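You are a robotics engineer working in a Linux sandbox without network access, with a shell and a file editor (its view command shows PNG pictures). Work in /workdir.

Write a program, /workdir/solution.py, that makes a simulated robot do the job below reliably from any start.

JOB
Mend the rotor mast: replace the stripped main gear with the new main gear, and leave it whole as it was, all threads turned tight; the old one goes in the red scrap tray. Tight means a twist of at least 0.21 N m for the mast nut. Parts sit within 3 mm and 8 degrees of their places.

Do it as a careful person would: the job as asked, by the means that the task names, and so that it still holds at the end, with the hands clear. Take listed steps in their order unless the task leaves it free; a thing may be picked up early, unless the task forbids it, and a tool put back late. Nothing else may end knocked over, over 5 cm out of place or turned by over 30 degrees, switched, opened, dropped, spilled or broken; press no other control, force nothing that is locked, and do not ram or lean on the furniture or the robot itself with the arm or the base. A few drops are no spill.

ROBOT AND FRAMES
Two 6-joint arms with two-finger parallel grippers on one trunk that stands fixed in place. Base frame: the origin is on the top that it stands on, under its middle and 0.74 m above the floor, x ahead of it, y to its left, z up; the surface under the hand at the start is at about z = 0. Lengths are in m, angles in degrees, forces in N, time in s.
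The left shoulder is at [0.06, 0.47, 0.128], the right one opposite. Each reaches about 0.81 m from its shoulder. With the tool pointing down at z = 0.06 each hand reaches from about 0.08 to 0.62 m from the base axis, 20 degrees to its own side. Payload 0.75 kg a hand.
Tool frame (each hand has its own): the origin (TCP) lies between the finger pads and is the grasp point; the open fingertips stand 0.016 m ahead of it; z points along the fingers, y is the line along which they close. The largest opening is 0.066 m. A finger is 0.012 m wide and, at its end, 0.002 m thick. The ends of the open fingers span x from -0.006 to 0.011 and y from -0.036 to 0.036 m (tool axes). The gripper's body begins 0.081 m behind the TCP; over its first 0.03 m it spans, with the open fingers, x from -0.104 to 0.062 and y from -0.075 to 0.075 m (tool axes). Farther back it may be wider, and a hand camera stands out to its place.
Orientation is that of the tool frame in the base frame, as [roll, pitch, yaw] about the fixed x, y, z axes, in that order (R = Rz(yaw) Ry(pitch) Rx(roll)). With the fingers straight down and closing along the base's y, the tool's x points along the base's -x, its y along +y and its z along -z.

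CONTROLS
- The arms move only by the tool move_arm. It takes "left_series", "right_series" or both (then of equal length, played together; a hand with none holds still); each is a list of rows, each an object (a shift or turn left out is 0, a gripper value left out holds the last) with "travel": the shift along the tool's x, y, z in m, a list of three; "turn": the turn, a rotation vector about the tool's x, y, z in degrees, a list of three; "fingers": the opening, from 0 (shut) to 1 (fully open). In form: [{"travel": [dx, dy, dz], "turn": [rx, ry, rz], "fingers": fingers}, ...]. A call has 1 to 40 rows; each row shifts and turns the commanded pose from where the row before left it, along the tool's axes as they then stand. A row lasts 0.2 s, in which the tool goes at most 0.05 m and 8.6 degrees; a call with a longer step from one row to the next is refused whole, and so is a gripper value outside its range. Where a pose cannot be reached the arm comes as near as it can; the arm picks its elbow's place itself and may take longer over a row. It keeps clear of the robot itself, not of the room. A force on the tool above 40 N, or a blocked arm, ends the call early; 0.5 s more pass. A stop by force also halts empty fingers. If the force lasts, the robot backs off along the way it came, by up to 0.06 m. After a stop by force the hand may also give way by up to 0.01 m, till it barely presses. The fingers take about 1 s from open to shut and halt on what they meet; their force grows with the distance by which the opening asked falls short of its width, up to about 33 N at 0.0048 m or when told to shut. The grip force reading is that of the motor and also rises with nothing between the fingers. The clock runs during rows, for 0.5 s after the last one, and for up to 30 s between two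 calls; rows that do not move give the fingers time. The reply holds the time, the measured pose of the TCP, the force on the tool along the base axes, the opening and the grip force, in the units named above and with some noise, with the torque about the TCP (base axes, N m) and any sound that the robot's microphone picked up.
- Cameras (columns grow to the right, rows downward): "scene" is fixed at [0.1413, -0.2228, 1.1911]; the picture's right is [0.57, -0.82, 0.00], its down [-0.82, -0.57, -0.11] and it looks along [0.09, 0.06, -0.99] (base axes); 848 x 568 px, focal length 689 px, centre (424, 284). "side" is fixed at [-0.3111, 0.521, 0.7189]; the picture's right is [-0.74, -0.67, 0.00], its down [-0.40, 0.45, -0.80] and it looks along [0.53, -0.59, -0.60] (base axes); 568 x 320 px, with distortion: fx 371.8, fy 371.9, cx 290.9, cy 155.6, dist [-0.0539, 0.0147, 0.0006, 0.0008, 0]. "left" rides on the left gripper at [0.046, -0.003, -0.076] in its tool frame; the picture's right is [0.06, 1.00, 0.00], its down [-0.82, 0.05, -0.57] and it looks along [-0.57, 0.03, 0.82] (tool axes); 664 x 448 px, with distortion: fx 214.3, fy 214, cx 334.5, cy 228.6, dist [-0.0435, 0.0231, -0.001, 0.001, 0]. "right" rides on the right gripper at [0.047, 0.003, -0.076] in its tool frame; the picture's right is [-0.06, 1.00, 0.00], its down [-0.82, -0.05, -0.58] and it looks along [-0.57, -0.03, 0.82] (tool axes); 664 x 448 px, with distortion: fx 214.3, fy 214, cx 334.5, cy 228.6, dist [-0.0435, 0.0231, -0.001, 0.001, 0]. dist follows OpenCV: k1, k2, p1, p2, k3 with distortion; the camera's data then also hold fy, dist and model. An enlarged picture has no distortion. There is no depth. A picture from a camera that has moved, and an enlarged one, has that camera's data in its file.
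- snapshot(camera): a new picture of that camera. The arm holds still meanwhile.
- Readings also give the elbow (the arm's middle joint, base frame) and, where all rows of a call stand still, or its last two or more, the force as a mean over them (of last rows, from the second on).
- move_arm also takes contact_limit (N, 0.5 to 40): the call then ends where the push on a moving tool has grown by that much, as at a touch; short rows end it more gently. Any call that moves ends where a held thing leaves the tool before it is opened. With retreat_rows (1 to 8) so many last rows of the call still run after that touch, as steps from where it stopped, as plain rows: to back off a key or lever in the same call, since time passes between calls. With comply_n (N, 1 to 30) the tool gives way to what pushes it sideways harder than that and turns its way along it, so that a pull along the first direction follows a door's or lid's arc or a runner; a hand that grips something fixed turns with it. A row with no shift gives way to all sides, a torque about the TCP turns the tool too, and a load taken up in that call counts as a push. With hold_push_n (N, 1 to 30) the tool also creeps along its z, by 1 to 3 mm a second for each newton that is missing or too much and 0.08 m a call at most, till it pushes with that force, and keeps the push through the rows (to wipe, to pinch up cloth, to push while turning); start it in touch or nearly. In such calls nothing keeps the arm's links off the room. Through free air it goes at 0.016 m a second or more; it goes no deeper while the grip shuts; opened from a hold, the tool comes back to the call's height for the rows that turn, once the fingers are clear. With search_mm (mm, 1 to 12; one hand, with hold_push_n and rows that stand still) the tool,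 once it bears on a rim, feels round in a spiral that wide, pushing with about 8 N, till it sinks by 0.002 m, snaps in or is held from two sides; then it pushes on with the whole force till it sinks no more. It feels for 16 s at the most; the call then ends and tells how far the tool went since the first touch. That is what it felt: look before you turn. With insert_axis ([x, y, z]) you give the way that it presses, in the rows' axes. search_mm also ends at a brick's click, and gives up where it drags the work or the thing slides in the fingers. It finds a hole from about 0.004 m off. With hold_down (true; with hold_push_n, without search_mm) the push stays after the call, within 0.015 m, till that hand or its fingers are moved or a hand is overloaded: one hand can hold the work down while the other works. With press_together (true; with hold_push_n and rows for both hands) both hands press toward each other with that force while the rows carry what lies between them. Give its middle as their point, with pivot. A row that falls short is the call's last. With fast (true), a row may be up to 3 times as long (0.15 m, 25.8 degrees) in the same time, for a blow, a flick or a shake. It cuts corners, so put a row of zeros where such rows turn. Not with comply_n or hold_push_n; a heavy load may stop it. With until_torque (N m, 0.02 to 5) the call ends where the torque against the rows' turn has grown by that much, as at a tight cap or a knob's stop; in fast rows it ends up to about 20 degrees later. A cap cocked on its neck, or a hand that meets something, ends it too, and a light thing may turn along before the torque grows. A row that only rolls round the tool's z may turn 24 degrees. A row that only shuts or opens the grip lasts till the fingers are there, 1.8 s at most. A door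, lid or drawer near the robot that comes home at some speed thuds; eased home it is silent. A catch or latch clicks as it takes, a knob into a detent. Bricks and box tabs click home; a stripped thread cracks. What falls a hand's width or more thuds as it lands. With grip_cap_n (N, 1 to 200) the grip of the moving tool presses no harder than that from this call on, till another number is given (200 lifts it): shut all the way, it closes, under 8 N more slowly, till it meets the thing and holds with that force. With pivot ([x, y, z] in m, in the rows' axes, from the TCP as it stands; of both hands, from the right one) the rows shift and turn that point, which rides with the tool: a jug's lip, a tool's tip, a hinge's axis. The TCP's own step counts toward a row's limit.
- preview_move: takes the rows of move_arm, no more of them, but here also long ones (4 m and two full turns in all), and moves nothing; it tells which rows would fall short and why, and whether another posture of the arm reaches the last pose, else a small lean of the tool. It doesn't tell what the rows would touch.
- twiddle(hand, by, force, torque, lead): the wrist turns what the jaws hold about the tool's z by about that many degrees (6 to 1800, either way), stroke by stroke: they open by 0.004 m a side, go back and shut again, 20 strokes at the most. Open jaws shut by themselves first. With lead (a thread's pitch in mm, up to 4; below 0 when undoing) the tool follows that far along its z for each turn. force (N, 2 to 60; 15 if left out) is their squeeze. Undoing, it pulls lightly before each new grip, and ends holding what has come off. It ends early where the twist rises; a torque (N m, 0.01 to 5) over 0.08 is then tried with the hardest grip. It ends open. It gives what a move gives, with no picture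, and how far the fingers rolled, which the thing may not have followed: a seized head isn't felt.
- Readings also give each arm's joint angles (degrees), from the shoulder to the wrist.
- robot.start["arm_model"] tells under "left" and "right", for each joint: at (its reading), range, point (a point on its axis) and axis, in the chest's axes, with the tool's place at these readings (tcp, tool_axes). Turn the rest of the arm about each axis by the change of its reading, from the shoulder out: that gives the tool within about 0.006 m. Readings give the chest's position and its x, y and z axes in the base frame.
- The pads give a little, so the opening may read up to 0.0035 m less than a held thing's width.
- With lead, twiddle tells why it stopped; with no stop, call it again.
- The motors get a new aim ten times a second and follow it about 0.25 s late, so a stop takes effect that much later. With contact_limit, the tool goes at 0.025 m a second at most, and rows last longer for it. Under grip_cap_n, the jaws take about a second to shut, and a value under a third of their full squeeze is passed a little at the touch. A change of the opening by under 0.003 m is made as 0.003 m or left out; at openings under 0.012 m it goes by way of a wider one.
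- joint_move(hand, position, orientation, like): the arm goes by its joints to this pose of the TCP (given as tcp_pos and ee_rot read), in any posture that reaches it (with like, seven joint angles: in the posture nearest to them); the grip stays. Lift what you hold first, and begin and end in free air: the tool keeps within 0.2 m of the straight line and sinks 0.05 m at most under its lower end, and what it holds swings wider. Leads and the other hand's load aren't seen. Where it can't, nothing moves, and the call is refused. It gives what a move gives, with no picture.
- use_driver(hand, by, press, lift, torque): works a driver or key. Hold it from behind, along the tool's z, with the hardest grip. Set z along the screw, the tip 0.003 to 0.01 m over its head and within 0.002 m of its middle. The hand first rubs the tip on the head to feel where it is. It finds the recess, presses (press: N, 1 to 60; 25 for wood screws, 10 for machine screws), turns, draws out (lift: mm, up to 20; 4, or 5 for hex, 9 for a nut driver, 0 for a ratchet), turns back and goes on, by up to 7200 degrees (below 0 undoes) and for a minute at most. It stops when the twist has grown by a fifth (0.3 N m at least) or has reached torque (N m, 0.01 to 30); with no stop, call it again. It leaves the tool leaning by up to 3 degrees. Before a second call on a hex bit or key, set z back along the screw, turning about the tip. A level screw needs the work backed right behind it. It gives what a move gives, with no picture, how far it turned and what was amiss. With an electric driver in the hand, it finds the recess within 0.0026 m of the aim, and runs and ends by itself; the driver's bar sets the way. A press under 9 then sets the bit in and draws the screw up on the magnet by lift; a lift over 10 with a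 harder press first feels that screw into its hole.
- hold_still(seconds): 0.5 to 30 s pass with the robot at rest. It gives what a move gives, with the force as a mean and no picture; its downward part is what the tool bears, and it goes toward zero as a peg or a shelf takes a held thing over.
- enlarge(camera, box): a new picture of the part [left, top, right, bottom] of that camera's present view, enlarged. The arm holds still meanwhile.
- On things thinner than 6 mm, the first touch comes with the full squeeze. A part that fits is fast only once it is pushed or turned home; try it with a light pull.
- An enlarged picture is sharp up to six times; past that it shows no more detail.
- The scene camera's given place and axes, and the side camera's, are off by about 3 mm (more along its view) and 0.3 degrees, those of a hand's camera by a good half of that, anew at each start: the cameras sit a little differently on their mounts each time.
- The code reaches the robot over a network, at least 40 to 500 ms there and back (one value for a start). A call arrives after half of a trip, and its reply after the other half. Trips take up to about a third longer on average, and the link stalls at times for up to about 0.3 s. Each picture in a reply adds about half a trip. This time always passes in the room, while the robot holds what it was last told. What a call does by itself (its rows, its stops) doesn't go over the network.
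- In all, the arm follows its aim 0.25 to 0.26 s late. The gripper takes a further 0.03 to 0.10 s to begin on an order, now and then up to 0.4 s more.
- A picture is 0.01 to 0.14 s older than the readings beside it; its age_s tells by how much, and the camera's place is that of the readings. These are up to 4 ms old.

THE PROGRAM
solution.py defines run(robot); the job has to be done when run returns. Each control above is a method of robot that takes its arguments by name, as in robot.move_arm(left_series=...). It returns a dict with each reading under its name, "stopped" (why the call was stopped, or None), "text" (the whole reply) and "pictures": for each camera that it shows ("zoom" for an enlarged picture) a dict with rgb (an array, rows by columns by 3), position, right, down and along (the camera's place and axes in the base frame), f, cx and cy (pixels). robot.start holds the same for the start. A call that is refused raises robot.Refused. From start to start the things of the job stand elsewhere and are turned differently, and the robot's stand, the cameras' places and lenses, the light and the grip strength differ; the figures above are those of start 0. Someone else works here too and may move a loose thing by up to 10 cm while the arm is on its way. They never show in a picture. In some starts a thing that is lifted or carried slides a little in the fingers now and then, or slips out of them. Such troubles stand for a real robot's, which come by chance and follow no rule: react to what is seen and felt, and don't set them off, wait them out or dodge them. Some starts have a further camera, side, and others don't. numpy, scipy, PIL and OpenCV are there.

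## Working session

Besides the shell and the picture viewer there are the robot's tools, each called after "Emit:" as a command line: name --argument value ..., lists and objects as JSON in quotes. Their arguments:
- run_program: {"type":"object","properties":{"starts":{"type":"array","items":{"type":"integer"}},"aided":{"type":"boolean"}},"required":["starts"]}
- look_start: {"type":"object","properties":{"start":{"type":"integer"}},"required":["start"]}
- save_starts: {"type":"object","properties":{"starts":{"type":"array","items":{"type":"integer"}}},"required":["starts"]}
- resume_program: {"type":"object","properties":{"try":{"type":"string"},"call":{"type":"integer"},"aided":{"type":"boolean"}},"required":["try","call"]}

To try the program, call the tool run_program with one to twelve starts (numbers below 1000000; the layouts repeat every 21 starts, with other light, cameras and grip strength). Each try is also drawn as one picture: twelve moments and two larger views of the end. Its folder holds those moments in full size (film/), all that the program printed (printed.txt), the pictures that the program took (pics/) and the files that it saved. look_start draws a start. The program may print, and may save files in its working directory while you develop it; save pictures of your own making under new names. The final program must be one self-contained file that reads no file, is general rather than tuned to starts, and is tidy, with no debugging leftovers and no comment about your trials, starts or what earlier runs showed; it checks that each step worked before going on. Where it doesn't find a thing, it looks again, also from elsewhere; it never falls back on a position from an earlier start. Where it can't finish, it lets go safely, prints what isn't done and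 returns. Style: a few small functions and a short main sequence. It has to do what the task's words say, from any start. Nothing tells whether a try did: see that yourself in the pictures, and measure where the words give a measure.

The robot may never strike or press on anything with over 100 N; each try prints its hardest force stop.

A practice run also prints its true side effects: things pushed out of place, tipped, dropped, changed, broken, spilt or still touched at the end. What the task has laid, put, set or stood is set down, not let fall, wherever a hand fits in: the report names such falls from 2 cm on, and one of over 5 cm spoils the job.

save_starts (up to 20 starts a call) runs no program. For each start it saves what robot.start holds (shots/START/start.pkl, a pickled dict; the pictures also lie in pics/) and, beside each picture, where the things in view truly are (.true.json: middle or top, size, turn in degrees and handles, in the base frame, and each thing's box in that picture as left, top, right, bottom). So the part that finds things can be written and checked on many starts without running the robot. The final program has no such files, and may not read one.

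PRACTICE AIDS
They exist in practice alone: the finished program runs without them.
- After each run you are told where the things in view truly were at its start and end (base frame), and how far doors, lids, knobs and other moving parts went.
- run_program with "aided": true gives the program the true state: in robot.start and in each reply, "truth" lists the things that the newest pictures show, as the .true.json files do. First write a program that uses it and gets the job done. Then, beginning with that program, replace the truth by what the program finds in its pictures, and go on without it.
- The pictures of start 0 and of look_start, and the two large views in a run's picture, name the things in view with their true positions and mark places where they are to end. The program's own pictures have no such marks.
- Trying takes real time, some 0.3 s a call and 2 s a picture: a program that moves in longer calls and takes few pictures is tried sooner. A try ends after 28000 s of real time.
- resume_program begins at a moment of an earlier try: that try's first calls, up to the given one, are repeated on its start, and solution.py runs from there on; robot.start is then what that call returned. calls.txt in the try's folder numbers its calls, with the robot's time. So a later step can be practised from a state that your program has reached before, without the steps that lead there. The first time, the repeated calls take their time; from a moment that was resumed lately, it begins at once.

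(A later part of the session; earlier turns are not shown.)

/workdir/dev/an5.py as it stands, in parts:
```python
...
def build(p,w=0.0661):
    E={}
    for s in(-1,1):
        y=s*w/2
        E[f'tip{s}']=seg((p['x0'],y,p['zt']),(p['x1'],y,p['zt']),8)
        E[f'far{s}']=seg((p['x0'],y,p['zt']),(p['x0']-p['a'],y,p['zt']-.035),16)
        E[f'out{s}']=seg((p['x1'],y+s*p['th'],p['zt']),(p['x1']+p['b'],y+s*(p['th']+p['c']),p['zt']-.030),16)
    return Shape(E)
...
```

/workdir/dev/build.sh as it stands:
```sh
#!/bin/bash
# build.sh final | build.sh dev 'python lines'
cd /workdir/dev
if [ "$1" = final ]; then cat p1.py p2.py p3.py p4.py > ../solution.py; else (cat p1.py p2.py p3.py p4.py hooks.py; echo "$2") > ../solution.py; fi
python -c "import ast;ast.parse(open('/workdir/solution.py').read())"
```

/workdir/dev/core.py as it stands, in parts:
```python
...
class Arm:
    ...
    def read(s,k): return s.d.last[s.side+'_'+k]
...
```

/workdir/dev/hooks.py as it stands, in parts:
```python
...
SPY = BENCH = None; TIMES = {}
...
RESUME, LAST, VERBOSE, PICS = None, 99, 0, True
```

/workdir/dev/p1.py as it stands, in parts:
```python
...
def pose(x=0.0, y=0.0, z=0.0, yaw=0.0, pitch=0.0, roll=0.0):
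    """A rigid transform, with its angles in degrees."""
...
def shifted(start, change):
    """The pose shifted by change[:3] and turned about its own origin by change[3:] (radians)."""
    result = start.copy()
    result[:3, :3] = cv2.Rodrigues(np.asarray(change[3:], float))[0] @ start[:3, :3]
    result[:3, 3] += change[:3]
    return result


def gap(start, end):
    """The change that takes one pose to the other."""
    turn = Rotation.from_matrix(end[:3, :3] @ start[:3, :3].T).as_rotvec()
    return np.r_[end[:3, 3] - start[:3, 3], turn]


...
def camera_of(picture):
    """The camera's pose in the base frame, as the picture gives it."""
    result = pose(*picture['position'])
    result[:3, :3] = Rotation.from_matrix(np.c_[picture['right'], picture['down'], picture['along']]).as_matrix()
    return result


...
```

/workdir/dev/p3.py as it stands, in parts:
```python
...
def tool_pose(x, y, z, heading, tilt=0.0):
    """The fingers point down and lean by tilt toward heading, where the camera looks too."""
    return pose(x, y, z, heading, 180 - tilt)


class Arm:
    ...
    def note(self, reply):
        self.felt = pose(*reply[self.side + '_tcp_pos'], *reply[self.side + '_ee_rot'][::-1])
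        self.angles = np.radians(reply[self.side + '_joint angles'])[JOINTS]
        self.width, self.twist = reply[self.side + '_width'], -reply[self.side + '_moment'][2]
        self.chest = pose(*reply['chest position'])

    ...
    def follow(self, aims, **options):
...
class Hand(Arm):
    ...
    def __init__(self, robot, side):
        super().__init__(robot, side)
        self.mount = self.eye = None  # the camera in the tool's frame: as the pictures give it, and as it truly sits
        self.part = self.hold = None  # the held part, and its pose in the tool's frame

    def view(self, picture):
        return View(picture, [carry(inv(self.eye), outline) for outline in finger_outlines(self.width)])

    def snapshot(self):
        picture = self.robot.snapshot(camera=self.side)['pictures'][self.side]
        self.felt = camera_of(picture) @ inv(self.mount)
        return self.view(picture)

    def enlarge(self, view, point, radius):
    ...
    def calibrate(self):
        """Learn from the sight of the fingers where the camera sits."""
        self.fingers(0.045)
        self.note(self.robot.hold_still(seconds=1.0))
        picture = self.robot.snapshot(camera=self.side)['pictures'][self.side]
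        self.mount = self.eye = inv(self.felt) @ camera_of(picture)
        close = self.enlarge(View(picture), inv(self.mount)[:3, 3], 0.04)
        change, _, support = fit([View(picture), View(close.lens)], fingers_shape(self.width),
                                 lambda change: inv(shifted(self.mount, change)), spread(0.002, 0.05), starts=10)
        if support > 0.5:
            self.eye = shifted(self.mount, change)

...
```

```bash
cd /workdir; grep -v "   move" runs/017_start1/printed.txt | cut -c1-170 | head -100; grep "   move" runs/017_start1/printed.txt | awk '{print $3}' | sort | uniq -c; top -bn1 | head -12
```

```text
==== step 0 at call 0 (0 s, cpu 1) {}
==== find the work
[5] calibrate s0.69 [-0.2 -2.2  0.3] [ 0.  0. -0.] eye [ 46.   -4.3 -74.7]
[10] calibrate s0.70 [ 1.7  2.  -2.2] [-0.  0. -0.] eye [ 48.5   3.  -78.1]
[11] spot new gear True c0.63 s0.60 [ 14.4 298.5  10.6] y37.8 l1.9 |est-true [ 0.1 -1.9  0.6] ty218.0 tt0
[11] spot scrap tray True c0.90 s0.96 [  11.5 -249.4    9.6] y-0.0 l5.2 |est-true [-2.4  0.6 -0.9] ty0.0 tt0
[14] look True s0.77 shift [ 0.8 -4.2  1.5] [-1.8 -1.6  3.1] at [  50. -104.  248.]
[17] look True s0.79 shift [-1.2  0.3 -1. ] [-0.1  0.   0. ] at [ -4. -20. 238.]
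==== step 1 at call 17 (49 s, cpu 11) {'move_arm': (8, 23, 54), 'hold_still': (2, 3, 0), 'snapshot': (5, 9, 0), 'enlarge': (2, 3, 0)}
==== unscrew the nut
[19] look True s0.72 shift [-0.2 -0.1 -0.4] [-0.  0. -0.] at [ -1.  -1. 214.]
[20] gauge mast nut True s0.80 [  0.1   0.2 167.3] y0.0 l0.0 |est-true [0.1 0.2 0.3] ty0.0 tt0
[23] roll (np.float64(191.1),) True q6 164.2 tw -0.01 at [  0.5  -0.3 186.9] w0.045 F[-0.1, -1.2, -1.1]
[24] look True s0.59 shift [-2.   2.   1.1] [ 0.3 -0.1  0. ] at [ -0.  -1. 188.]
[25] gauge mast nut True s0.83 [  0.4  -0.4 167.7] y0.0 l0.0 |est-true [ 0.4 -0.4  0.7] ty0.0 tt0
[28] roll (-330,) True q6 -165.4 tw 0.05 at [ -1.6   1.2 188.4] w0.0299 F[-1.4, 0.8, 2.0]
[30] roll (np.float64(331.0),) True q6 164.4 tw 0.02 at [ -0.1   0.3 188.1] w0.0459 F[0.8, 1.8, 1.3]
[31] look True s0.63 shift [-0.2  0.2 -0.2] [-0.1 -0.2 -0.1] at [  1.  -2. 188.]
[32] gauge mast nut True s0.79 [ -0.   -0.2 169. ] y-0.0 l0.0 |est-true [ 0.  -0.2  1. ] ty-29.0 tt0
[35] roll (-330,) True q6 -164.7 tw 0.05 at [ -2.3   0.8 189.2] w0.0304 F[0.2, 0.6, 1.8]
[37] roll (np.float64(330.20000000000005),) True q6 163.9 tw -0.03 at [  0.1  -0.6 188.7] w0.0464 F[-0.1, 0.5, 0.4]
[38] look True s0.65 shift [-0.1  0.4 -0.2] [-0.1 -0.1 -0. ] at [  1.  -3. 188.]
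[39] gauge mast nut True s0.81 [ -0.2  -0.2 169.9] y0.0 l0.0 |est-true [-0.2 -0.2  0.9] ty-57.0 tt0
[42] roll (-330,) True q6 -165.4 tw 0.02 at [ -2.    1.1 190. ] w0.0302 F[-0.7, 2.3, 5.5]
[44] roll (np.float64(330.9),) True q6 164.5 tw -0.02 at [  0.4   0.2 189.4] w0.0463 F[2.8, 4.6, 2.5]
[45] look True s0.64 shift [-0.1  0.2 -0.1] [-0.1 -0.  -0. ] at [  2.  -2. 189.]
[46] gauge mast nut True s0.80 [ -0.2  -0.  170.9] y-0.0 l0.0 |est-true [-0.2  1.   0.9] ty-88.0 tt0
[49] roll (-330,) True q6 -164.9 tw 0.04 at [ -2.9   0.4 190.8] w0.0302 F[-1.2, -0.5, 5.2]
[51] roll (np.float64(330.5),) True q6 164.4 tw -0.0 at [  0.4  -0.1 190. ] w0.0463 F[1.0, 2.7, 1.3]
[52] look True s0.63 shift [ 0. -0. -0.] [-0.  0. -0.] at [  1.  -3. 190.]
[53] gauge mast nut True s0.81 [ -0.3   0.1 171.7] y-0.0 l0.1 |est-true [-0.3  0.1  0.7] ty243.0 tt0
[56] roll (-330,) True q6 -165.0 tw 0.04 at [ -2.8   0.8 191.9] w0.0302 F[0.0, -0.2, 7.0]
[58] roll (np.float64(330.6),) True q6 164.5 tw -0.0 at [  0.5  -0.9 192.3] w0.0463 F[-0.1, -1.6, -0.7]
[59] look True s0.64 shift [-0.1  0.3 -0.1] [0. 0. 0.] at [  2.  -3. 192.]
[60] gauge mast nut True s0.81 [ -0.2  -0.  173.1] y-0.0 l0.0 |est-true [-0.2  1.   0.1] ty213.0 tt0
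[63] roll (-330,) True q6 -164.4 tw 0.01 at [ -2.7   1.4 193.9] w0.0302 F[-2.3, -0.9, 4.6]
[65] roll (np.float64(330.0),) True q6 164.2 tw 0.05 at [  0.2   0.1 194. ] w0.0463 F[2.4, 2.4, 0.4]
[66] look True s0.64 shift [ 0.1 -0.2  0. ] [-0. -0.  0.] at [  1.  -2. 194.]
[67] gauge mast nut True s0.80 [ -0.2   0.1 174.3] y-0.0 l0.1 |est-true [-0.2  1.1  0.3] ty183.0 tt0
[70] roll (-330,) True q6 -165.0 tw 0.02 at [ -2.5   1.1 194.8] w0.0302 F[-0.7, -0.3, 0.4]
[72] roll (165.0,) True q6 -1.3 tw 0.01 at [ -0.7   0.2 194.9] w0.0463 F[0.6, 0.6, 0.5]
==== step 2 at call 72 (256 s, cpu 16) {'move_arm': (47, 196, 320), 'hold_still': (2, 3, 0), 'snapshot': (13, 25, 0), 'enlarge': (10, 17, 0)}
==== take off the nut
[77] look True s0.64 shift [ 1.8 -1.6 -0.8] [-0.2  0.1 -0. ] at [  0.  -2. 233.]
[78] gauge mast nut True s0.84 [ -0.2   0.6 174. ] y0.0 l0.1 |est-true [-0.2  0.6 -0. ] ty153.0 tt0
[80] look True s0.70 shift [ 0.7 -0.1  0.1] [0.1 0.2 0.1] at [ -1.  -0. 224.]
[81] gauge mast nut True s0.83 [  0.2   0.4 174.1] y0.0 l0.1 |est-true [0.2 0.4 0.1] ty153.0 tt0
[89] hold  mast nut s0.77 w0.031 d [-1.5 -0.4  0.8] [-0.2  0.1  0. ] part [ -1.4  -0.9 204.2] y0.3 l0.2 |est-true [-0.4  1.1  0.2] ty152.0 tt0
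[92] look True s0.88 shift [2.1 0.6 0.3] [ 0.2 -0.1 -0.2] at [ 134. -202.   81.]
[93] hold  mast nut s0.79 w0.031 d [-0.2 -0.   0.5] [ 0.1 -0.2 -0. ] part [ 134.3 -199.9   60.4] y-0.1 l0.6 |est-true [ 0.3  4.  -1.6] ty151.0 tt0
[96] lower x2 -2.2 part [ 136.3 -200.3    7.8] y0.1 l0.2 F[-1.4, -0.3, 18.3]
==== step 3 at call 100 (322 s, cpu 18) {'move_arm': (67, 246, 406), 'hold_still': (2, 3, 0), 'snapshot': (17, 31, 0), 'enlarge': (14, 24, 0)}
==== take off the head
[108] look True s0.59 shift [ 0.1 -0.6 -0.2] [-0.1  0.1  0.2] at [ -2.   2. 233.]
[108] gauge rotor head True s0.76 [ -0.1   0.1 136.9] y0.1 l0.1 |est-true [-0.1  1.1 -1.6] ty0.0 tt0
[110] look True s0.56 shift [ 0.2 -0.4  0.2] [-0.  0.  0.] at [ -2.   1. 183.]
[110] gauge rotor head True s0.75 [ -0.1   0.1 137.2] y0.2 l0.1 |est-true [-0.1  1.1 -1.3] ty0.0 tt0
[121] hold  rotor head s0.73 w0.0311 d [-3.  -0.4 -1.3] [-0.2  0.3  4. ] part [ -0.2   0.6 205.8] y-3.9 l0.6 |est-true [ 0.8  0.8 -0.7] ty-4.0 tt0
[124] look True s0.89 shift [ 0.4 -1.8  0.1] [ 0.1 -0.1 -0.2] at [128. -73.  79.]
[125] hold  rotor head s0.74 w0.0311 d [-0.3 -0.   0.2] [ 0.2 -0.1  0. ] part [128.  -72.8  59.7] y0.1 l0.5 |est-true [ 0.   1.1 -0.8] ty0.0 tt1
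[127] lower x1 -1.5 part [130.4 -69.2   8.5] y-0.0 l0.2 F[1.7, 1.6, 13.2]
==== step 4 at call 131 (391 s, cpu 21) {'move_arm': (92, 302, 514), 'hold_still': (2, 3, 0), 'snapshot': (21, 38, 0), 'enlarge': (16, 27, 0)}
==== take off the swashplate
[139] look True s0.64 shift [-0.5  0.2 -0.3] [-0.   0.1  0.1] at [ -2.   4. 220.]
[139] gauge swashplate True s0.87 [ -0.1  -0.  102. ] y-0.8 l0.0 |est-true [-0.1  1.   0. ] ty0.0 tt0
[141] look True s0.61 shift [-0.2 -0.  -0.3] [-0. -0.  0.] at [ -2.   1. 169.]
[141] gauge swashplate True s0.78 [ -0.1   0.  102.1] y0.2 l0.1 |est-true [-0.1  1.   0.1] ty0.0 tt0
[150] hold  swashplate s0.75 w0.018 d [-0.8 -0.3 -0. ] [-0.2  0.2  2.9] part [ -2.2  -0.7 187.7] y-2.7 l0.4 |est-true [-0.1 -0.5  0.7] ty-3.0 tt0
[153] look True s0.62 shift [-1.3 -0.2  0.4] [-0.   0.1  0.1] at [  40. -125.   98.]
[154] hold  swashplate s0.71 w0.018 d [-0.  -0.1 -0.1] [ 0.2 -0.1  0.1] part [  37.5 -126.    59.9] y-90.1 l0.3 |est-true [0.5 1.  0.9] ty270.0 tt0
[156] lower x1 0.7 part [  40.5 -124.5   10.7] y-89.6 l0.3 F[-0.9, -0.5, 13.8]
==== step 5 at call 160 (461 s, cpu 25) {'move_arm': (115, 357, 619), 'hold_still': (2, 3, 0), 'snapshot': (25, 46, 0), 'enlarge': (18, 31, 0)}
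==== take off the block
[168] look True s0.71 shift [ 1.3  0.1 -0.2] [ 0.1 -0.2 -0.1] at [ -2.   2. 180.]
[168] gauge bearing block True s0.87 [-0.5  0.1 73.8] y-0.0 l0.0 |est-true [ 0.5  1.1 -0.2] ty0.0 tt0
[170] look True s0.69 shift [ 0.1 -0.1 -0.2] [ 0. -0. -0.] at [ -1.   4. 133.]
[170] gauge bearing block True s0.86 [-0.4 -0.1 74. ] y0.0 l0.1 |est-true [ 0.6  0.9 -0. ] ty0.0 tt0
[179] hold  bearing block s0.84 w0.0286 d [-1.8 -0.3 -0.7] [-0.3  0.2 -0. ] part [ -1.9  -1.4 196.4] y-0.0 l0.4 |est-true [ 0.1 -0.3  0.4] ty-3.0 tt0
[182] look True s0.71 shift [-1.4 -0.   0. ] [ 0.   0.2 -0.2] at [ -40. -126.   87.]
[183] hold  bearing block s0.91 w0.0286 d [ 0.  -0.  -0.2] [ 0.  -0.2  0. ] part [ -41.7 -126.3   60.3] y-90.0 l0.1 |est-true [0.3 0.7 1.3] ty267.0 tt1
[185] lower x1 0.2 part [ -39.  -123.7   10.2] y-89.9 l0.3 F[-0.9, -3.8, 19.5]
==== step 6 at call 189 (528 s, cpu 27) {'move_arm': (138, 413, 737), 'hold_still': (2, 3, 0), 'snapshot': (29, 52, 0), 'enlarge': (20, 34, 0)}
==== scrap the old gear
[196] look True s0.88 shift [ 1.2 -0.3  0.2] [-0.  -0.3  0.1] at [  11. -249.  149.]
[196] spot scrap tray True c0.74 s0.95 [  11.9 -249.7    9.7] y-0.0 l0.6 |est-true [-3.   0.2 -0.8] ty0.0 tt0
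[202] look True s0.49 shift [-0.1 -1.4 -1.1] [-0.2  0.1  0.1] at [ -3.  -3. 157.]
[202] gauge stripped gear True s0.71 [ 0.  -0.4 46.8] y-1.3 l0.0 |est-true [0.  0.6 0.8] ty0.0 tt0
[204] look True s0.44 shift [ 0.2 -0.2 -0.3] [ 0. -0. -0.] at [ -3.  -2. 106.]
[204] gauge stripped gear True s0.73 [-0.2 -0.1 46.6] y-1.5 l0.0 |est-true [-0.1  0.9  0.6] ty0.0 tt0
[217] hold  stripped gear s0.61 w0.0313 d [ 0.3 -0.5  1.4] [ 0.3 -0.4 -0.3] part [ -0.8  -0.7 190.3] y-1.8 l0.5 |est-true [1.1 0.3 0.3] ty0.0 tt0
[220] look True s0.73 shift [ 0.3  0.  -0.6] [ 0.1  0.1 -0.2] at [   9. -252.   96.]
[221] hold  stripped gear s0.58 w0.0313 d [-0.   0.1 -0. ] [ 0.1 -0.1  0.3] part [  11.  -249.1   63.6] y-10.6 l0.5 |est-true [0.1 0.7 0.6] ty-9.0 tt0
[223] lower x1 0.1 part [  13.7 -247.5   14.2] y-10.1 l1.0 F[-1.5, -2.6, 12.3]
==== step 7 at call 232 (625 s, cpu 32) {'move_arm': (174, 495, 919), 'hold_still': (2, 3, 0), 'snapshot': (34, 61, 0), 'enlarge': (22, 37, 0)}
     53 x1
      3 x2
      2 x5
top - 07:23:51 up  2:07,  0 users,  load average: 0.05, 0.05, 0.03
Tasks: 80 total, 1 running, 79 sleep, 0 d-sleep, 0 stopped, 0 zombie
%Cpu(s):  0.0 us,  2.4 sy,  0.0 ni, 97.6 id,  0.0 wa,  0.0 hi,  0.0 si,  0.0 st 
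MiB Mem :   3984.7 total,   3763.6 free,    271.2 used,    146.3 buff/cache     
MiB Swap:      0.0 total,      0.0 free,      0.0 used.   3713.6 avail Mem 

  PID USER      PR  NI    VIRT    RES    SHR S  %CPU  %MEM     TIME+ COMMAND
  440 root      20   0   41164  25916   5648 S   4.9   0.6   0:37.76 python3.13
 1841 root      20   0       0      0      0 I   4.9   0.0   0:13.07 kdamond.0
 2737 agent     20   0    8484   5608   3352 R   4.9   0.1   0:00.01 top
    1 root      10 -10   66268  13608   9888 S   0.0   0.3   0:26.18 process_a+
    2 root      20   0       0      0      0 S   0.0   0.0   0:00.00 kthreadd
```

```bash
cd /workdir/dev; python - <<'EOF'
s=open('p3.py').read()
s=s.replace("self.mount = self.eye = None  # the camera in the tool's frame: as the pictures give it, and as it truly sits","self.eye = None  # the camera's pose in the tool's frame")
s=s.replace('''        picture = self.robot.snapshot(camera=self.side)['pictures'][self.side]
        self.felt = camera_of(picture) @ inv(self.mount)
        return self.view(picture)
''','''        return self.view(self.robot.snapshot(camera=self.side)['pictures'][self.side])
''')
s=s.replace('''        self.note(self.robot.hold_still(seconds=1.0))
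''','')
s=s.replace("self.mount = self.eye = inv(self.felt)","self.eye = inv(self.felt)")
s=s.replace("self.mount","self.eye")
open('p3.py','w').write(s)
EOF
./build.sh dev 'RESUME=("017_start1",7); LAST=11; VERBOSE=2'
```

```text
(no output)
```

Emit:
resume_program --try "017_start1" --call 232 --aided true

```text
start 1: the program ran to its end; ended at 538 s after 72 calls; force stops 0; side effects: rotor gear is still touched; picture: runs/018_start1/film.png
truly, at the start (base frame, m): main gear middle [0.284, 0.22, 0.024], turned 128.0 degrees; bearing block middle [0.27, -0.08, 0.088], turned -90.0 degrees; swashplate middle [0.266, -0.08, 0.12], turned -90.0 degrees; rotor head middle [0.27, -0.08, 0.152], turned -90.0 degrees; mast nut middle [0.27, -0.08, 0.174], turned -90.0 degrees; stripped main gear middle [0.27, -0.08, 0.06], turned -90.0 degrees; red scrap tray inside top [0.285, -0.33, 0.014], turned -90.0 degrees; blue tool box lid middle [0.623, 0.355, 0.27], turned to -0.0 degrees (shut 0.0, open 100.0); scrap tray middle [0.285, -0.33, 0.023], turned -90.0 degrees; blue tool box middle [0.631, 0.352, 0.115], turned 65.0 degrees; mast stand middle [0.27, -0.08, 0.093], turned -90.0 degrees; rotor project board middle [0.325, -0.08, 0.01], turned -90.0 degrees; rotor leaflet middle [0.568, -0.426, 0.133], turned -90.0 degrees
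truly, at the end (base frame, m): main gear middle [0.27, -0.081, 0.161], turned 90.0 degrees; bearing block middle [0.231, -0.204, 0.024], turned 177.0 degrees; swashplate middle [0.31, -0.202, 0.028], turned -180.0 degrees; rotor head middle [0.398, -0.151, 0.025], turned -90.0 degrees; mast nut middle [0.404, -0.285, 0.017], turned 62.0 degrees; stripped main gear middle [0.282, -0.328, 0.028], turned -98.0 degrees; red scrap tray inside top [0.285, -0.33, 0.014], turned -90.0 degrees; mast stand middle [0.27, -0.081, 0.093], turned -90.0 degrees; rotor project board middle [0.325, -0.08, 0.01], turned -90.0 degrees; scrap tray middle [0.285, -0.33, 0.023], turned -90.0 degrees; rotor leaflet middle [0.568, -0.426, 0.133], turned -90.0 degrees; quad project board middle [0.137, -0.1, -0.232], turned -90.0 degrees
truly, parts that move: blue tool box lid turns from 0 (shut) to 100 (open) degrees: -0 at the start, -0 to -0 on the way, -0 at the end
.2 198.8  56.7] y3.2 l1.1 |est-true [-0.7 -1.  -1.3] ty182.0 tt0
[288]     glide to [ 68. 203. 122.] err [-1.   1.1 -5.1] [ 0.5  0.4 -0. ] F[-0.1, 1.0, -5.2]
[289]     glide to [ 68. 203. 158.] err [-1.9  1.8 -4.7] [ 0.4  0.2 -0.3] F[-0.2, 0.3, -5.2]
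[290]     glide to [ 68. 203. 194.] err [-1.5  1.8 -4.2] [ 0.6  0.4 -0. ] F[-0.6, 0.2, -5.1]
[291]     glide to [ 68. 203. 229.] err [-0.6  1.9 -3.7] [ 0.7  0.3 -0.1] F[0.3, 0.1, -4.2]
[292]     glide to [ -2.   4. 229.] err [ 1.   1.7 -5.3] [ 0.9 -0.1  0.1] F[-0.5, 4.3, -3.6]
[292]   move  x1 to [ -2.   4. 229.] err [ 1.   1.7 -5.3] [ 0.9 -0.1  0.1] play [0.2  0.89 0.34 0.06 0.25 0.06]
[293]     glide to [ -2.   4. 229.] err [ 1.3 -0.7 -1.2] [ 0.1 -0.3  0. ] F[0.4, -0.6, -1.5]
[293]   move  x1 to [ -2.   4. 229.] err [ 1.3 -0.7 -1.2] [ 0.1 -0.3  0. ] play [0.2  0.92 0.31 0.09 0.25 0.06]
[294] look True s0.67 shift [0.8 0.4 0.1] [ 0.1 -0.1  0.1] at [  1.   4. 228.]
[295] hold  new gear s0.50 w0.031 d [0.  0.1 0.2] [-0.1 -0.1  0.2] part [  2.5  -0.3 198.8] y-0.0 l0.7 |est-true [0.3 0.7 0.8] ty179.0 tt1
[296]     glide to [ -2.   4. 211.] err [ 0.   0.3 -7. ] [ 0.8 -0.   0.2] F[-0.8, 3.3, -4.8]
[297]     glide to [ -2.   4. 211.] err [ 0.4 -1.  -1.4] [0.2 0.1 0.1] F[1.5, -1.8, -1.0]
[298]     glide to [ -2.   4. 211.] err [ 0.  -1.8 -1.3] [-0.  -0.1 -0.3] F[3.7, -7.2, 1.6]
[299]     glide to [ -2.   4. 211.] err [-0.3  1.1 -0.2] [ 0.1 -0.1  0. ] F[1.3, 0.2, -1.2]
[300]     glide to [ -2.   4. 211.] err [-1.1  0.3  1.1] [-0.   0.2  0. ] F[-1.9, 2.8, -2.5]
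[300]   move  x5 to [ -2.   4. 211.] err [-1.1  0.3  1.1] [-0.   0.2  0. ] play [0.21 1.04 0.23 0.11 0.22 0.07]
[301]     glide to [ -2.   4. 202.] err [ 0.5 -1.   4.4] [-0.5 -0.3  0.1] F[0.9, -2.5, 1.6]
[302]     glide to [ -2.   4. 192.] err [ 0.6 -1.1  3.4] [-0.6 -0.2  0.3] F[0.5, -3.3, 1.2]
[303]     glide to [ -2.   4. 182.] err [ 0.6 -1.   4.5] [-0.6  0.  -0.1] F[-0.1, 0.6, 1.9]
[304]     glide to [ -2.   4. 172.] err [ 0.3 -0.6  5.4] [-0.5 -0.2 -0.1] F[-0.7, 4.6, 5.6]
[304] lower x4 101.5 part [  0.4  -0.9 147.5] y-0.1 l0.5 F[-0.7, 4.6, 5.6]
Traceback (most recent call last):
  File "solution.py", line 934, in run
    save(b, i); print('====', name); step(b)
                                     ~~~~^^^
  File "solution.py", line 805, in fit_gear
    put_on(bench, hand)
    ~~~~~~^^^^^^^^^^^^^
  File "solution.py", line 748, in put_on
    raise Trouble(f'the {part.name} does not go down the mast')
<run_path>.Trouble: the new gear does not go down the mast
```

```bash
cd /workdir; head -n 95 runs/018_start1/printed.txt | cut -c1-170
```

```text
==== step 7 at call 232 (0 s, cpu 1) {}
==== fit the new gear
[233]     glide to [ 50. 300. 280.] err [ 1.7  0.5 -5.3] [ 1.1  0.4 -0.1] F[1.9, -1.1, 1.7]
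[233]   move  x1 to [ 50. 300. 280.] err [ 1.7  0.5 -5.3] [ 1.1  0.4 -0.1] play [0.16 0.94 0.52 0.27 0.21 0.18]
[234]     glide to [ 50. 300. 220.] err [ 0.3  0.3 -2. ] [0.3 0.1 0.2] F[1.4, -1.3, 0.0]
[234]   move  x1 to [ 50. 300. 220.] err [ 0.3  0.3 -2. ] [0.3 0.1 0.2] play [0.16 0.96 0.5  0.29 0.2  0.16]
[235] look True s0.75 shift [-4.7 -6.6  3. ] [-2.   1.9  3.9] at [ 46. 294. 221.]
[236]     glide to [ 15. 295. 221.] err [0.4 1.3 0.9] [ 0.1 -0.3  0. ] F[0.6, 0.4, -1.5]
[236]   move  x1 to [ 15. 295. 221.] err [0.4 1.3 0.9] [ 0.1 -0.3  0. ] play [0.16 0.93 0.49 0.26 0.2  0.16]
[237]     glide to [ 15. 295. 162.] err [-1.4  0.6 -1. ] [0.1 0.2 0.1] F[0.9, -0.2, -0.4]
[237]   move  x1 to [ 15. 295. 162.] err [-1.4  0.6 -1. ] [0.1 0.2 0.1] play [0.16 0.94 0.47 0.25 0.2  0.14]
[238] look True s0.91 shift [-0.5 -0.4 -0.3] [-0.1  0.1 -0.1] at [ 13. 295. 160.]
[238] spot new gear True c0.47 s0.40 [ 13.6 300.6  13.3] y34.7 l2.4 |est-true [-0.7  1.1  3.3] ty218.0 tt0
[240]     glide to [ 15. 300. 124.] err [ 0.6  0.  -0.3] [-0.  -0.2 -0.1] F[0.8, -1.1, 0.5]
[240]   move  x1 to [ 15. 300. 124.] err [ 0.6  0.  -0.3] [-0.  -0.2 -0.1] play [0.16 0.94 0.46 0.27 0.18 0.15]
[241] look True s0.92 shift [-0.2 -0.  -0.1] [ 0.   0.  -0.1] at [ 16. 300. 124.]
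[241] spot new gear True c0.45 s0.47 [ 13.7 300.   12.6] y34.9 l1.4 |est-true [-0.3 -0.3  2.6] ty218.0 tt0
[242]     glide to [ 16. 297.  74.] err [ 1.3  1.7 -1.2] [0.3 0.  0. ] F[-2.2, 2.1, -1.7]
[242]   move  x1 to [ 16. 297.  74.] err [ 1.3  1.7 -1.2] [0.3 0.  0. ] play [0.18 0.92 0.46 0.25 0.19 0.16]
[243] look True s0.93 shift [-0.8 -0.2  0.2] [-0.1  0.  -0. ] at [ 16. 299.  73.]
[243] spot new gear True c0.42 s0.56 [ 14.2 300.   11.3] y40.6 l0.9 |est-true [ 0.4 -0.1  1.3] ty218.0 tt0
[244]     glide to [ 17. 298.  50.] err [-0.7 -0.7  0.3] [-0.   0.1 -0. ] F[-1.5, 1.5, -1.2]
[244]   move  x1 to [ 17. 298.  50.] err [-0.7 -0.7  0.3] [-0.   0.1 -0. ] play [0.2  0.92 0.47 0.24 0.2  0.17]
[245]     glide to [ 17. 298.  42.] err [-0.5 -1.   0.8] [-0.1  0.1  0.1] F[-0.3, -0.3, -0.8]
[246]     glide to [ 17. 298.  42.] err [ 0.8 -0.5  0.9] [ 0.  -0.2 -0.1] F[0.8, 1.0, -0.9]
[246]   move  x2 to [ 17. 298.  42.] err [ 0.8 -0.5  0.9] [ 0.  -0.2 -0.1] play [0.21 0.92 0.5  0.23 0.23 0.17]
[248]     glide to [ 18. 297.  67.] err [ 0.  -0.6 -1.6] [ 0.1  0.2 -0.2] F[0.4, 1.1, -5.2]
[249]     glide to [ 18. 297.  90.] err [ 0.7 -1.  -0.6] [0.3 0.2 0.1] F[-0.6, 0.7, -4.7]
[251] hold  new gear s0.61 w0.0308 d [1.3 0.3 2.2] [0.2 1.2 3.8] part [ 14.9 299.5  56.3] y36.8 l2.2 |est-true [ 0.3  0.1 -0.7] ty218.0 tt0
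[252]     glide to [ 18. 296.  93.] err [ 0.3 -0.4 -1. ] [-0.   0.   0.1] F[-0.6, 0.8, -4.9]
[253]     glide to [ 70. 196.  93.] err [-0.6 -1.4 -1.9] [ 0.2  0.4 -0.1] F[-0.2, 0.4, -2.0]
[253]   move  x1 to [ 70. 196.  93.] err [-0.6 -1.4 -1.9] [ 0.2  0.4 -0.1] play [0.2  0.87 0.46 0.2  0.2  0.16]
[254]     glide to [ 70. 196.  93.] err [-0.4  0.7 -4.4] [0.5 0.2 0.1] F[0.4, -0.8, -1.9]
[254]   move  x1 to [ 70. 196.  93.] err [-0.4  0.7 -4.4] [0.5 0.2 0.1] play [0.21 0.91 0.45 0.18 0.19 0.13]
[255] look True s0.95 shift [1.3 0.5 0.4] [ 0.  -0.1  0.1] at [ 71. 198.  89.]
[256] hold  new gear s0.66 w0.0308 d [-0.3 -0.  -0.4] [-0.1 -1.7  0.1] part [ 70.8 201.2  56.4] y0.1 l1.1 |est-true [0.8 0.5 0.4] ty182.0 tt1
[257]     glide to [ 70. 196.  51.] err [ 1.4 -0.4  1.5] [-0.2 -0.2  0. ] F[-1.3, 0.3, -2.6]
[257]   move  x1 to [ 70. 196.  51.] err [ 1.4 -0.4  1.5] [-0.2 -0.2  0. ] play [0.21 0.92 0.46 0.18 0.18 0.13]
[258]     glide to [ 70. 196.  39.] err [1.2 0.  4.7] [-0.2 -0.2  0.1] F[1.8, 0.0, 6.1]
[258] lower x1 0.7 part [ 71.2 199.9  10.6] y0.1 l0.2 F[1.8, 0.0, 6.1]
[261]     glide to [ 72. 196.  72.] err [-0.7  0.1 -0.9] [ 0.   0.1 -0.2] F[-1.7, 1.3, -3.3]
[262]     glide to [ 72. 196. 100.] err [-0.   0.7 -0.5] [ 0.1  0.2 -0. ] F[-0.1, -0.2, -2.1]
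[263]     glide to [ 72. 196. 131.] err [-0.5 -0.1 -1.2] [-0.   0.1 -0. ] F[-0.1, 0.3, -3.8]
[264]     glide to [ 72. 196. 162.] err [-0.5  0.2  0.2] [-0.1 -0.  -0.2] F[-0.9, -0.2, -3.8]
[265]     glide to [ 72. 196. 194.] err [-0.3  0.1  0.7] [ 0.   0.1 -0.1] F[-1.2, 0.9, -3.2]
[266]     glide to [ 72. 196. 225.] err [-0.4  0.1  0.6] [-0.   0.1 -0. ] F[-5.0, 6.7, -3.7]
[267]     glide to [  0.   0. 225.] err [ 2.  -0.3  0.6] [ 0.4 -0.5  0. ] F[2.7, -5.7, 2.7]
[267]   move  x1 to [  0.   0. 225.] err [ 2.  -0.3  0.6] [ 0.4 -0.5  0. ] play [0.21 0.88 0.4  0.12 0.24 0.13]
[268]     glide to [  0.   0. 220.] err [ 0.8  0.3 -5.9] [0.7 0.  0.1] F[1.9, -4.7, 1.6]
[268]   move  x1 to [  0.   0. 220.] err [ 0.8  0.3 -5.9] [0.7 0.  0.1] play [0.21 0.92 0.38 0.15 0.24 0.13]
[269] look True s0.77 shift [-0.8  1.   0.8] [-0.1 -0.1  0.1] at [ -0.   1. 215.]
[270]     glide to [  0.   0. 140.] err [-0.7 -1.5  2.2] [-0.3 -0.1 -0.3] F[0.4, -1.5, -0.3]
[270]   move  x1 to [  0.   0. 140.] err [-0.7 -1.5  2.2] [-0.3 -0.1 -0.3] play [0.22 0.92 0.41 0.14 0.24 0.11]
[271] look True s0.78 shift [-0.2  0.2 -0.5] [ 0.1 -0.1 -0.1] at [ -1.  -1. 142.]
[273]     glide to [ -1.  -1. 169.] err [-1.2  3.2 -5.4] [ 0.4 -0.   0. ] F[0.2, 1.1, -4.1]
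[274]     glide to [ -1.  -1. 197.] err [-0.9  1.5 -5.1] [0.5 0.3 0.1] F[-2.6, 5.5, -2.7]
[275]     glide to [ -1.  -1. 225.] err [-0.4  1.2 -5.5] [0.3 0.1 0.2] F[-2.4, 7.1, -3.5]
[276]     glide to [ 69. 203. 225.] err [-0.3  1.8  1.7] [-0.6  0.1  0.2] F[0.5, -1.2, 0.0]
[276]   move  x1 to [ 69. 203. 225.] err [-0.3  1.8  1.7] [-0.6  0.1  0.2] play [0.18 0.87 0.36 0.08 0.26 0.08]
[277]     glide to [ 69. 203. 121.] err [-3.2  0.5  1.6] [-0.1  0.1 -0.4] F[0.6, -1.0, 0.3]
[277]   move  x1 to [ 69. 203. 121.] err [-3.2  0.5  1.6] [-0.1  0.1 -0.4] play [0.17 0.92 0.33 0.06 0.29 0.06]
[278] look True s0.88 shift [-0.5 -0.4 -0.4] [-0.   0.2  0.1] at [ 65. 203. 122.]
[278] spot new gear True c0.32 s0.54 [ 70.5 199.7  11.7] y4.0 l0.8 |est-true [ 0.4 -0.5  1.7] ty182.0 tt0
[279]     glide to [ 69. 202.  73.] err [-0.1  0.6 -0.2] [-0.2  0.4 -0.1] F[-0.2, 0.1, -0.1]
[279]   move  x1 to [ 69. 202.  73.] err [-0.1  0.6 -0.2] [-0.2  0.4 -0.1] play [0.2  0.92 0.32 0.06 0.32 0.06]
[280] look True s0.81 shift [ 0.2 -0.2  0.3] [-0.1 -0.   0. ] at [ 69. 202.  73.]
[280] spot new gear True c0.45 s0.56 [ 70.8 200.2  10.8] y3.2 l0.4 |est-true [0.9 0.2 0.8] ty182.0 tt0
[281]     glide to [ 70. 203.  50.] err [ 0.5  0.3 -0. ] [ 0.  -0.2  0.3] F[0.3, 0.2, -1.3]
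[281]   move  x1 to [ 70. 203.  50.] err [ 0.5  0.3 -0. ] [ 0.  -0.2  0.3] play [0.2  0.93 0.31 0.09 0.28 0.11]
[282]     glide to [ 70. 203.  42.] err [-0.8  0.1 -1.5] [ 0.   0.1 -0.1] F[-1.6, -0.3, -1.0]
[282]   move  x1 to [ 70. 203.  42.] err [-0.8  0.1 -1.5] [ 0.   0.1 -0.1] play [0.2  0.91 0.3  0.06 0.27 0.07]
[284]     glide to [ 70. 203.  65.] err [-1.5  1.3 -3.4] [ 0.4  0.5 -0. ] F[-0.4, -0.3, -5.9]
[285]     glide to [ 70. 203.  90.] err [-1.9  0.3 -4. ] [ 0.4  0.5 -0.2] F[0.2, 0.7, -5.2]
[287] hold  new gear s0.48 w0.031 d [-2.8  0.3 -0.3] [-0.  -1.3  0.1] part [ 69.2 198.8  56.7] y3.2 l1.1 |est-true [-0.7 -1.  -1.3] ty182.0 tt0
[288]     glide to [ 68. 203. 122.] err [-1.   1.1 -5.1] [ 0.5  0.4 -0. ] F[-0.1, 1.0, -5.2]
[289]     glide to [ 68. 203. 158.] err [-1.9  1.8 -4.7] [ 0.4  0.2 -0.3] F[-0.2, 0.3, -5.2]
[290]     glide to [ 68. 203. 194.] err [-1.5  1.8 -4.2] [ 0.6  0.4 -0. ] F[-0.6, 0.2, -5.1]
[291]     glide to [ 68. 203. 229.] err [-0.6  1.9 -3.7] [ 0.7  0.3 -0.1] F[0.3, 0.1, -4.2]
[292]     glide to [ -2.   4. 229.] err [ 1.   1.7 -5.3] [ 0.9 -0.1  0.1] F[-0.5, 4.3, -3.6]
[292]   move  x1 to [ -2.   4. 229.] err [ 1.   1.7 -5.3] [ 0.9 -0.1  0.1] play [0.2  0.89 0.34 0.06 0.25 0.06]
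[293]     glide to [ -2.   4. 229.] err [ 1.3 -0.7 -1.2] [ 0.1 -0.3  0. ] F[0.4, -0.6, -1.5]
[293]   move  x1 to [ -2.   4. 229.] err [ 1.3 -0.7 -1.2] [ 0.1 -0.3  0. ] play [0.2  0.92 0.31 0.09 0.25 0.06]
[294] look True s0.67 shift [0.8 0.4 0.1] [ 0.1 -0.1  0.1] at [  1.   4. 228.]
[295] hold  new gear s0.50 w0.031 d [0.  0.1 0.2] [-0.1 -0.1  0.2] part [  2.5  -0.3 198.8] y-0.0 l0.7 |est-true [0.3 0.7 0.8] ty179.0 tt1
[296]     glide to [ -2.   4. 211.] err [ 0.   0.3 -7. ] [ 0.8 -0.   0.2] F[-0.8, 3.3, -4.8]
[297]     glide to [ -2.   4. 211.] err [ 0.4 -1.  -1.4] [0.2 0.1 0.1] F[1.5, -1.8, -1.0]
[298]     glide to [ -2.   4. 211.] err [ 0.  -1.8 -1.3] [-0.  -0.1 -0.3] F[3.7, -7.2, 1.6]
[299]     glide to [ -2.   4. 211.] err [-0.3  1.1 -0.2] [ 0.1 -0.1  0. ] F[1.3, 0.2, -1.2]
[300]     glide to [ -2.   4. 211.] err [-1.1  0.3  1.1] [-0.   0.2  0. ] F[-1.9, 2.8, -2.5]
[300]   move  x5 to [ -2.   4. 211.] err [-1.1  0.3  1.1] [-0.   0.2  0. ] play [0.21 1.04 0.23 0.11 0.22 0.07]
[301]     glide to [ -2.   4. 202.] err [ 0.5 -1.   4.4] [-0.5 -0.3  0.1] F[0.9, -2.5, 1.6]
[302]     glide to [ -2.   4. 192.] err [ 0.6 -1.1  3.4] [-0.6 -0.2  0.3] F[0.5, -3.3, 1.2]
[303]     glide to [ -2.   4. 182.] err [ 0.6 -1.   4.5] [-0.6  0.  -0.1] F[-0.1, 0.6, 1.9]
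[304]     glide to [ -2.   4. 172.] err [ 0.3 -0.6  5.4] [-0.5 -0.2 -0.1] F[-0.7, 4.6, 5.6]
[304] lower x4 101.5 part [  0.4  -0.9 147.5] y-0.1 l0.5 F[-0.7, 4.6, 5.6]
```

```bash
cd /workdir/dev; cat > x1.py <<'EOF'
def extra(b):
    rng=np.random.default_rng(1); log=[]
    for h,poses in((b.left,[tool_pose(.477,.053,.2,-45,32),tool_pose(.33,.2,.12,-60)]),(b.right,[tool_pose(.42,-.22,.2,60),tool_pose(.25,-.35,.12,60)])):
        def rec(tag): log.append((h.side,tag,h.command.copy(),h.felt.copy(),h.angles.copy(),np.r_[SPY.last[h.side+'_wrist_force'],SPY.last[h.side+'_moment']],SPY.last['t']))
        rec('start')
        for P in poses:
            h.follow([shifted(h.command,gap(h.command,P)*s) for s in np.linspace(0,1,10)[1:]]); rec('go')
            for i in range(24):
                T=shifted(P,np.r_[rng.normal(0,[.008,.008,.025]),rng.normal(0,.02,3)])
                n=[1,3,6][i%3]
                h.follow([shifted(h.command,gap(h.command,T)*s) for s in np.linspace(0,1,n+1)[1:]]); rec(f'move{n}')
                if i%2: h.note(SPY.hold_still(seconds=.5)); rec('hold')
                if i%8==7: h.note(SPY.hold_still(seconds=3)); rec('hold3')
        h.follow([pose(z=.15)@h.command])
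        if h.side=='left': h.follow([tool_pose(.28,.45,.28,0)])
    pickle.dump(log,open('log.pkl','wb'))
EOF
./build.sh dev "$(cat x1.py; echo 'LAST=0')"
```

```text
(no output)
```

Emit:
run_program --starts '[1,4,9]' --aided true

```text
start 1: the program ran to its end; ended at 0 s after 0 calls; force stops 0; side effects: none; picture: runs/019_start1/film.png
truly, at the start (base frame, m): main gear middle [0.284, 0.22, 0.024], turned 128.0 degrees; bearing block middle [0.27, -0.08, 0.088], turned -90.0 degrees; swashplate middle [0.266, -0.08, 0.12], turned -90.0 degrees; rotor head middle [0.27, -0.08, 0.152], turned -90.0 degrees; mast nut middle [0.27, -0.08, 0.174], turned -90.0 degrees; stripped main gear middle [0.27, -0.08, 0.06], turned -90.0 degrees; red scrap tray inside top [0.285, -0.33, 0.014], turned -90.0 degrees; blue tool box lid middle [0.623, 0.355, 0.27], turned to -0.0 degrees (shut 0.0, open 100.0); scrap tray middle [0.285, -0.33, 0.023], turned -90.0 degrees; blue tool box middle [0.631, 0.352, 0.115], turned 65.0 degrees; mast stand middle [0.27, -0.08, 0.093], turned -90.0 degrees; rotor project board middle [0.325, -0.08, 0.01], turned -90.0 degrees; rotor leaflet middle [0.568, -0.426, 0.133], turned -90.0 degrees
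truly, at the end (base frame, m): main gear middle [0.284, 0.22, 0.024], turned 128.0 degrees; bearing block middle [0.27, -0.08, 0.088], turned -90.0 degrees; swashplate middle [0.266, -0.08, 0.12], turned -90.0 degrees; rotor head middle [0.27, -0.08, 0.152], turned -90.0 degrees; mast nut middle [0.27, -0.08, 0.174], turned -90.0 degrees; stripped main gear middle [0.27, -0.08, 0.06], turned -90.0 degrees; red scrap tray inside top [0.285, -0.33, 0.014], turned -90.0 degrees; blue tool box lid middle [0.623, 0.355, 0.27], turned to -0.0 degrees (shut 0.0, open 100.0); scrap tray middle [0.285, -0.33, 0.023], turned -90.0 degrees; blue tool box middle [0.631, 0.352, 0.115], turned 65.0 degrees; mast stand middle [0.27, -0.08, 0.093], turned -90.0 degrees; rotor project board middle [0.325, -0.08, 0.01], turned -90.0 degrees; rotor leaflet middle [0.568, -0.426, 0.133], turned -90.0 degrees
truly, parts that move: blue tool box lid turns from 0 (shut) to 100 (open) degrees: -0 at the start, -0 to -0 on the way, -0 at the end
==== step 0 at call 0 (0 s, cpu 1) {}
Traceback (most recent call last):
  File "solution.py", line 936, in run
    extra(b)
    ~~~~~^^^
  File "solution.py", line 944, in extra
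    rec('start')
    ~~~^^^^^^^^^
  File "solution.py", line 943, in rec
    def rec(tag): log.append((h.side,tag,h.command.copy(),h.felt.copy(),h.angles.copy(),np.r_[SPY.last[h.side+'_wrist_force'],SPY.last[h.side+'_moment']],SPY.last['t']))
                                                                                              ~~~~~~~~^^^^^^^^^^^^^^^^^^^^^^^
TypeError: 'NoneType' object is not subscriptable

start 4: the program ran to its end; ended at 0 s after 0 calls; force stops 0; side effects: none; picture: runs/019_start4/film.png
truly, at the start (base frame, m): main gear middle [0.248, 0.151, 0.024], turned -162.0 degrees; swashplate middle [0.266, -0.08, 0.12], turned -90.0 degrees; rotor head middle [0.27, -0.08, 0.152], turned -90.0 degrees; mast nut middle [0.27, -0.08, 0.174], turned -90.0 degrees; stripped main gear middle [0.27, -0.08, 0.06], turned -90.0 degrees; red scrap tray inside top [0.285, -0.33, 0.014], turned -90.0 degrees; blue tool box lid middle [0.623, 0.355, 0.27], turned to -0.0 degrees (shut 0.0, open 100.0); scrap tray middle [0.285, -0.33, 0.023], turned -90.0 degrees; mast stand middle [0.27, -0.08, 0.093], turned -90.0 degrees; blue tool box middle [0.63, 0.352, 0.115], turned 65.0 degrees; rotor project board middle [0.325, -0.08, 0.01], turned -90.0 degrees; blue tool box latch middle [0.748, 0.392, 0.237], turned to -0.0 degrees (shut 0.0, open 80.0); rotor leaflet middle [0.579, -0.397, 0.133], turned -87.0 degrees
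truly, at the end (base frame, m): main gear middle [0.248, 0.151, 0.024], turned -162.0 degrees; swashplate middle [0.266, -0.08, 0.12], turned -90.0 degrees; rotor head middle [0.27, -0.08, 0.152], turned -90.0 degrees; mast nut middle [0.27, -0.08, 0.174], turned -90.0 degrees; stripped main gear middle [0.27, -0.08, 0.06], turned -90.0 degrees; red scrap tray inside top [0.285, -0.33, 0.014], turned -90.0 degrees; blue tool box lid middle [0.623, 0.355, 0.27], turned to -0.0 degrees (shut 0.0, open 100.0); scrap tray middle [0.285, -0.33, 0.023], turned -90.0 degrees; mast stand middle [0.27, -0.08, 0.093], turned -90.0 degrees; blue tool box middle [0.63, 0.352, 0.115], turned 65.0 degrees; rotor project board middle [0.325, -0.08, 0.01], turned -90.0 degrees; blue tool box latch middle [0.748, 0.392, 0.237], turned to -0.0 degrees (shut 0.0, open 80.0); rotor leaflet middle [0.579, -0.397, 0.133], turned -87.0 degrees
truly, parts that move: blue tool box lid turns from 0 (shut) to 100 (open) degrees: -0 at the start, -0 to -0 on the way, -0 at the end; blue tool box latch turns from 0 (shut) to 80 (open) degrees: -0 at the start, -0 to -0 on the way, -0 at the end
==== step 0 at call 0 (0 s, cpu 1) {}
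Traceback (most recent call last):
  File "solution.py", line 936, in run
    extra(b)
    ~~~~~^^^
  File "solution.py", line 944, in extra
    rec('start')
    ~~~^^^^^^^^^
  File "solution.py", line 943, in rec
    def rec(tag): log.append((h.side,tag,h.command.copy(),h.felt.copy(),h.angles.copy(),np.r_[SPY.last[h.side+'_wrist_force'],SPY.last[h.side+'_moment']],SPY.last['t']))
                                                                                              ~~~~~~~~^^^^^^^^^^^^^^^^^^^^^^^
TypeError: 'NoneType' object is not subscriptable

start 9: the program ran to its end; ended at 0 s after 0 calls; force stops 0; side effects: none; picture: runs/019_start9/film.png
truly, at the start (base frame, m): main gear middle [0.253, 0.191, 0.024], turned -146.0 degrees; bearing block middle [0.27, -0.08, 0.088], turned -90.0 degrees; swashplate middle [0.266, -0.08, 0.12], turned -90.0 degrees; rotor head middle [0.27, -0.08, 0.152], turned -90.0 degrees; mast nut middle [0.27, -0.08, 0.174], turned -90.0 degrees; stripped main gear middle [0.27, -0.08, 0.06], turned -90.0 degrees; red scrap tray inside top [0.285, -0.33, 0.014], turned -90.0 degrees; blue tool box lid middle [0.623, 0.355, 0.27], turned to -0.0 degrees (shut 0.0, open 100.0); scrap tray middle [0.285, -0.33, 0.023], turned -90.0 degrees; blue tool box middle [0.631, 0.352, 0.115], turned 65.0 degrees; mast stand middle [0.27, -0.08, 0.093], turned -90.0 degrees; rotor project board middle [0.325, -0.08, 0.01], turned -90.0 degrees; rotor leaflet middle [0.591, -0.388, 0.133], turned -86.0 degrees
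truly, at the end (base frame, m): main gear middle [0.253, 0.191, 0.024], turned -146.0 degrees; bearing block middle [0.27, -0.08, 0.088], turned -90.0 degrees; swashplate middle [0.266, -0.08, 0.12], turned -90.0 degrees; rotor head middle [0.27, -0.08, 0.152], turned -90.0 degrees; mast nut middle [0.27, -0.08, 0.174], turned -90.0 degrees; stripped main gear middle [0.27, -0.08, 0.06], turned -90.0 degrees; red scrap tray inside top [0.285, -0.33, 0.014], turned -90.0 degrees; blue tool box lid middle [0.623, 0.355, 0.27], turned to -0.0 degrees (shut 0.0, open 100.0); scrap tray middle [0.285, -0.33, 0.023], turned -90.0 degrees; blue tool box middle [0.631, 0.352, 0.115], turned 65.0 degrees; mast stand middle [0.27, -0.08, 0.093], turned -90.0 degrees; rotor project board middle [0.325, -0.08, 0.01], turned -90.0 degrees; rotor leaflet middle [0.591, -0.388, 0.133], turned -86.0 degrees
truly, parts that move: blue tool box lid turns from 0 (shut) to 100 (open) degrees: -0 at the start, -0 to -0 on the way, -0 at the end
==== step 0 at call 0 (0 s, cpu 1) {}
Traceback (most recent call last):
  File "solution.py", line 936, in run
    extra(b)
    ~~~~~^^^
  File "solution.py", line 944, in extra
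    rec('start')
    ~~~^^^^^^^^^
  File "solution.py", line 943, in rec
    def rec(tag): log.append((h.side,tag,h.command.copy(),h.felt.copy(),h.angles.copy(),np.r_[SPY.last[h.side+'_wrist_force'],SPY.last[h.side+'_moment']],SPY.last['t']))
                                                                                              ~~~~~~~~^^^^^^^^^^^^^^^^^^^^^^^
TypeError: 'NoneType' object is not subscriptable
```

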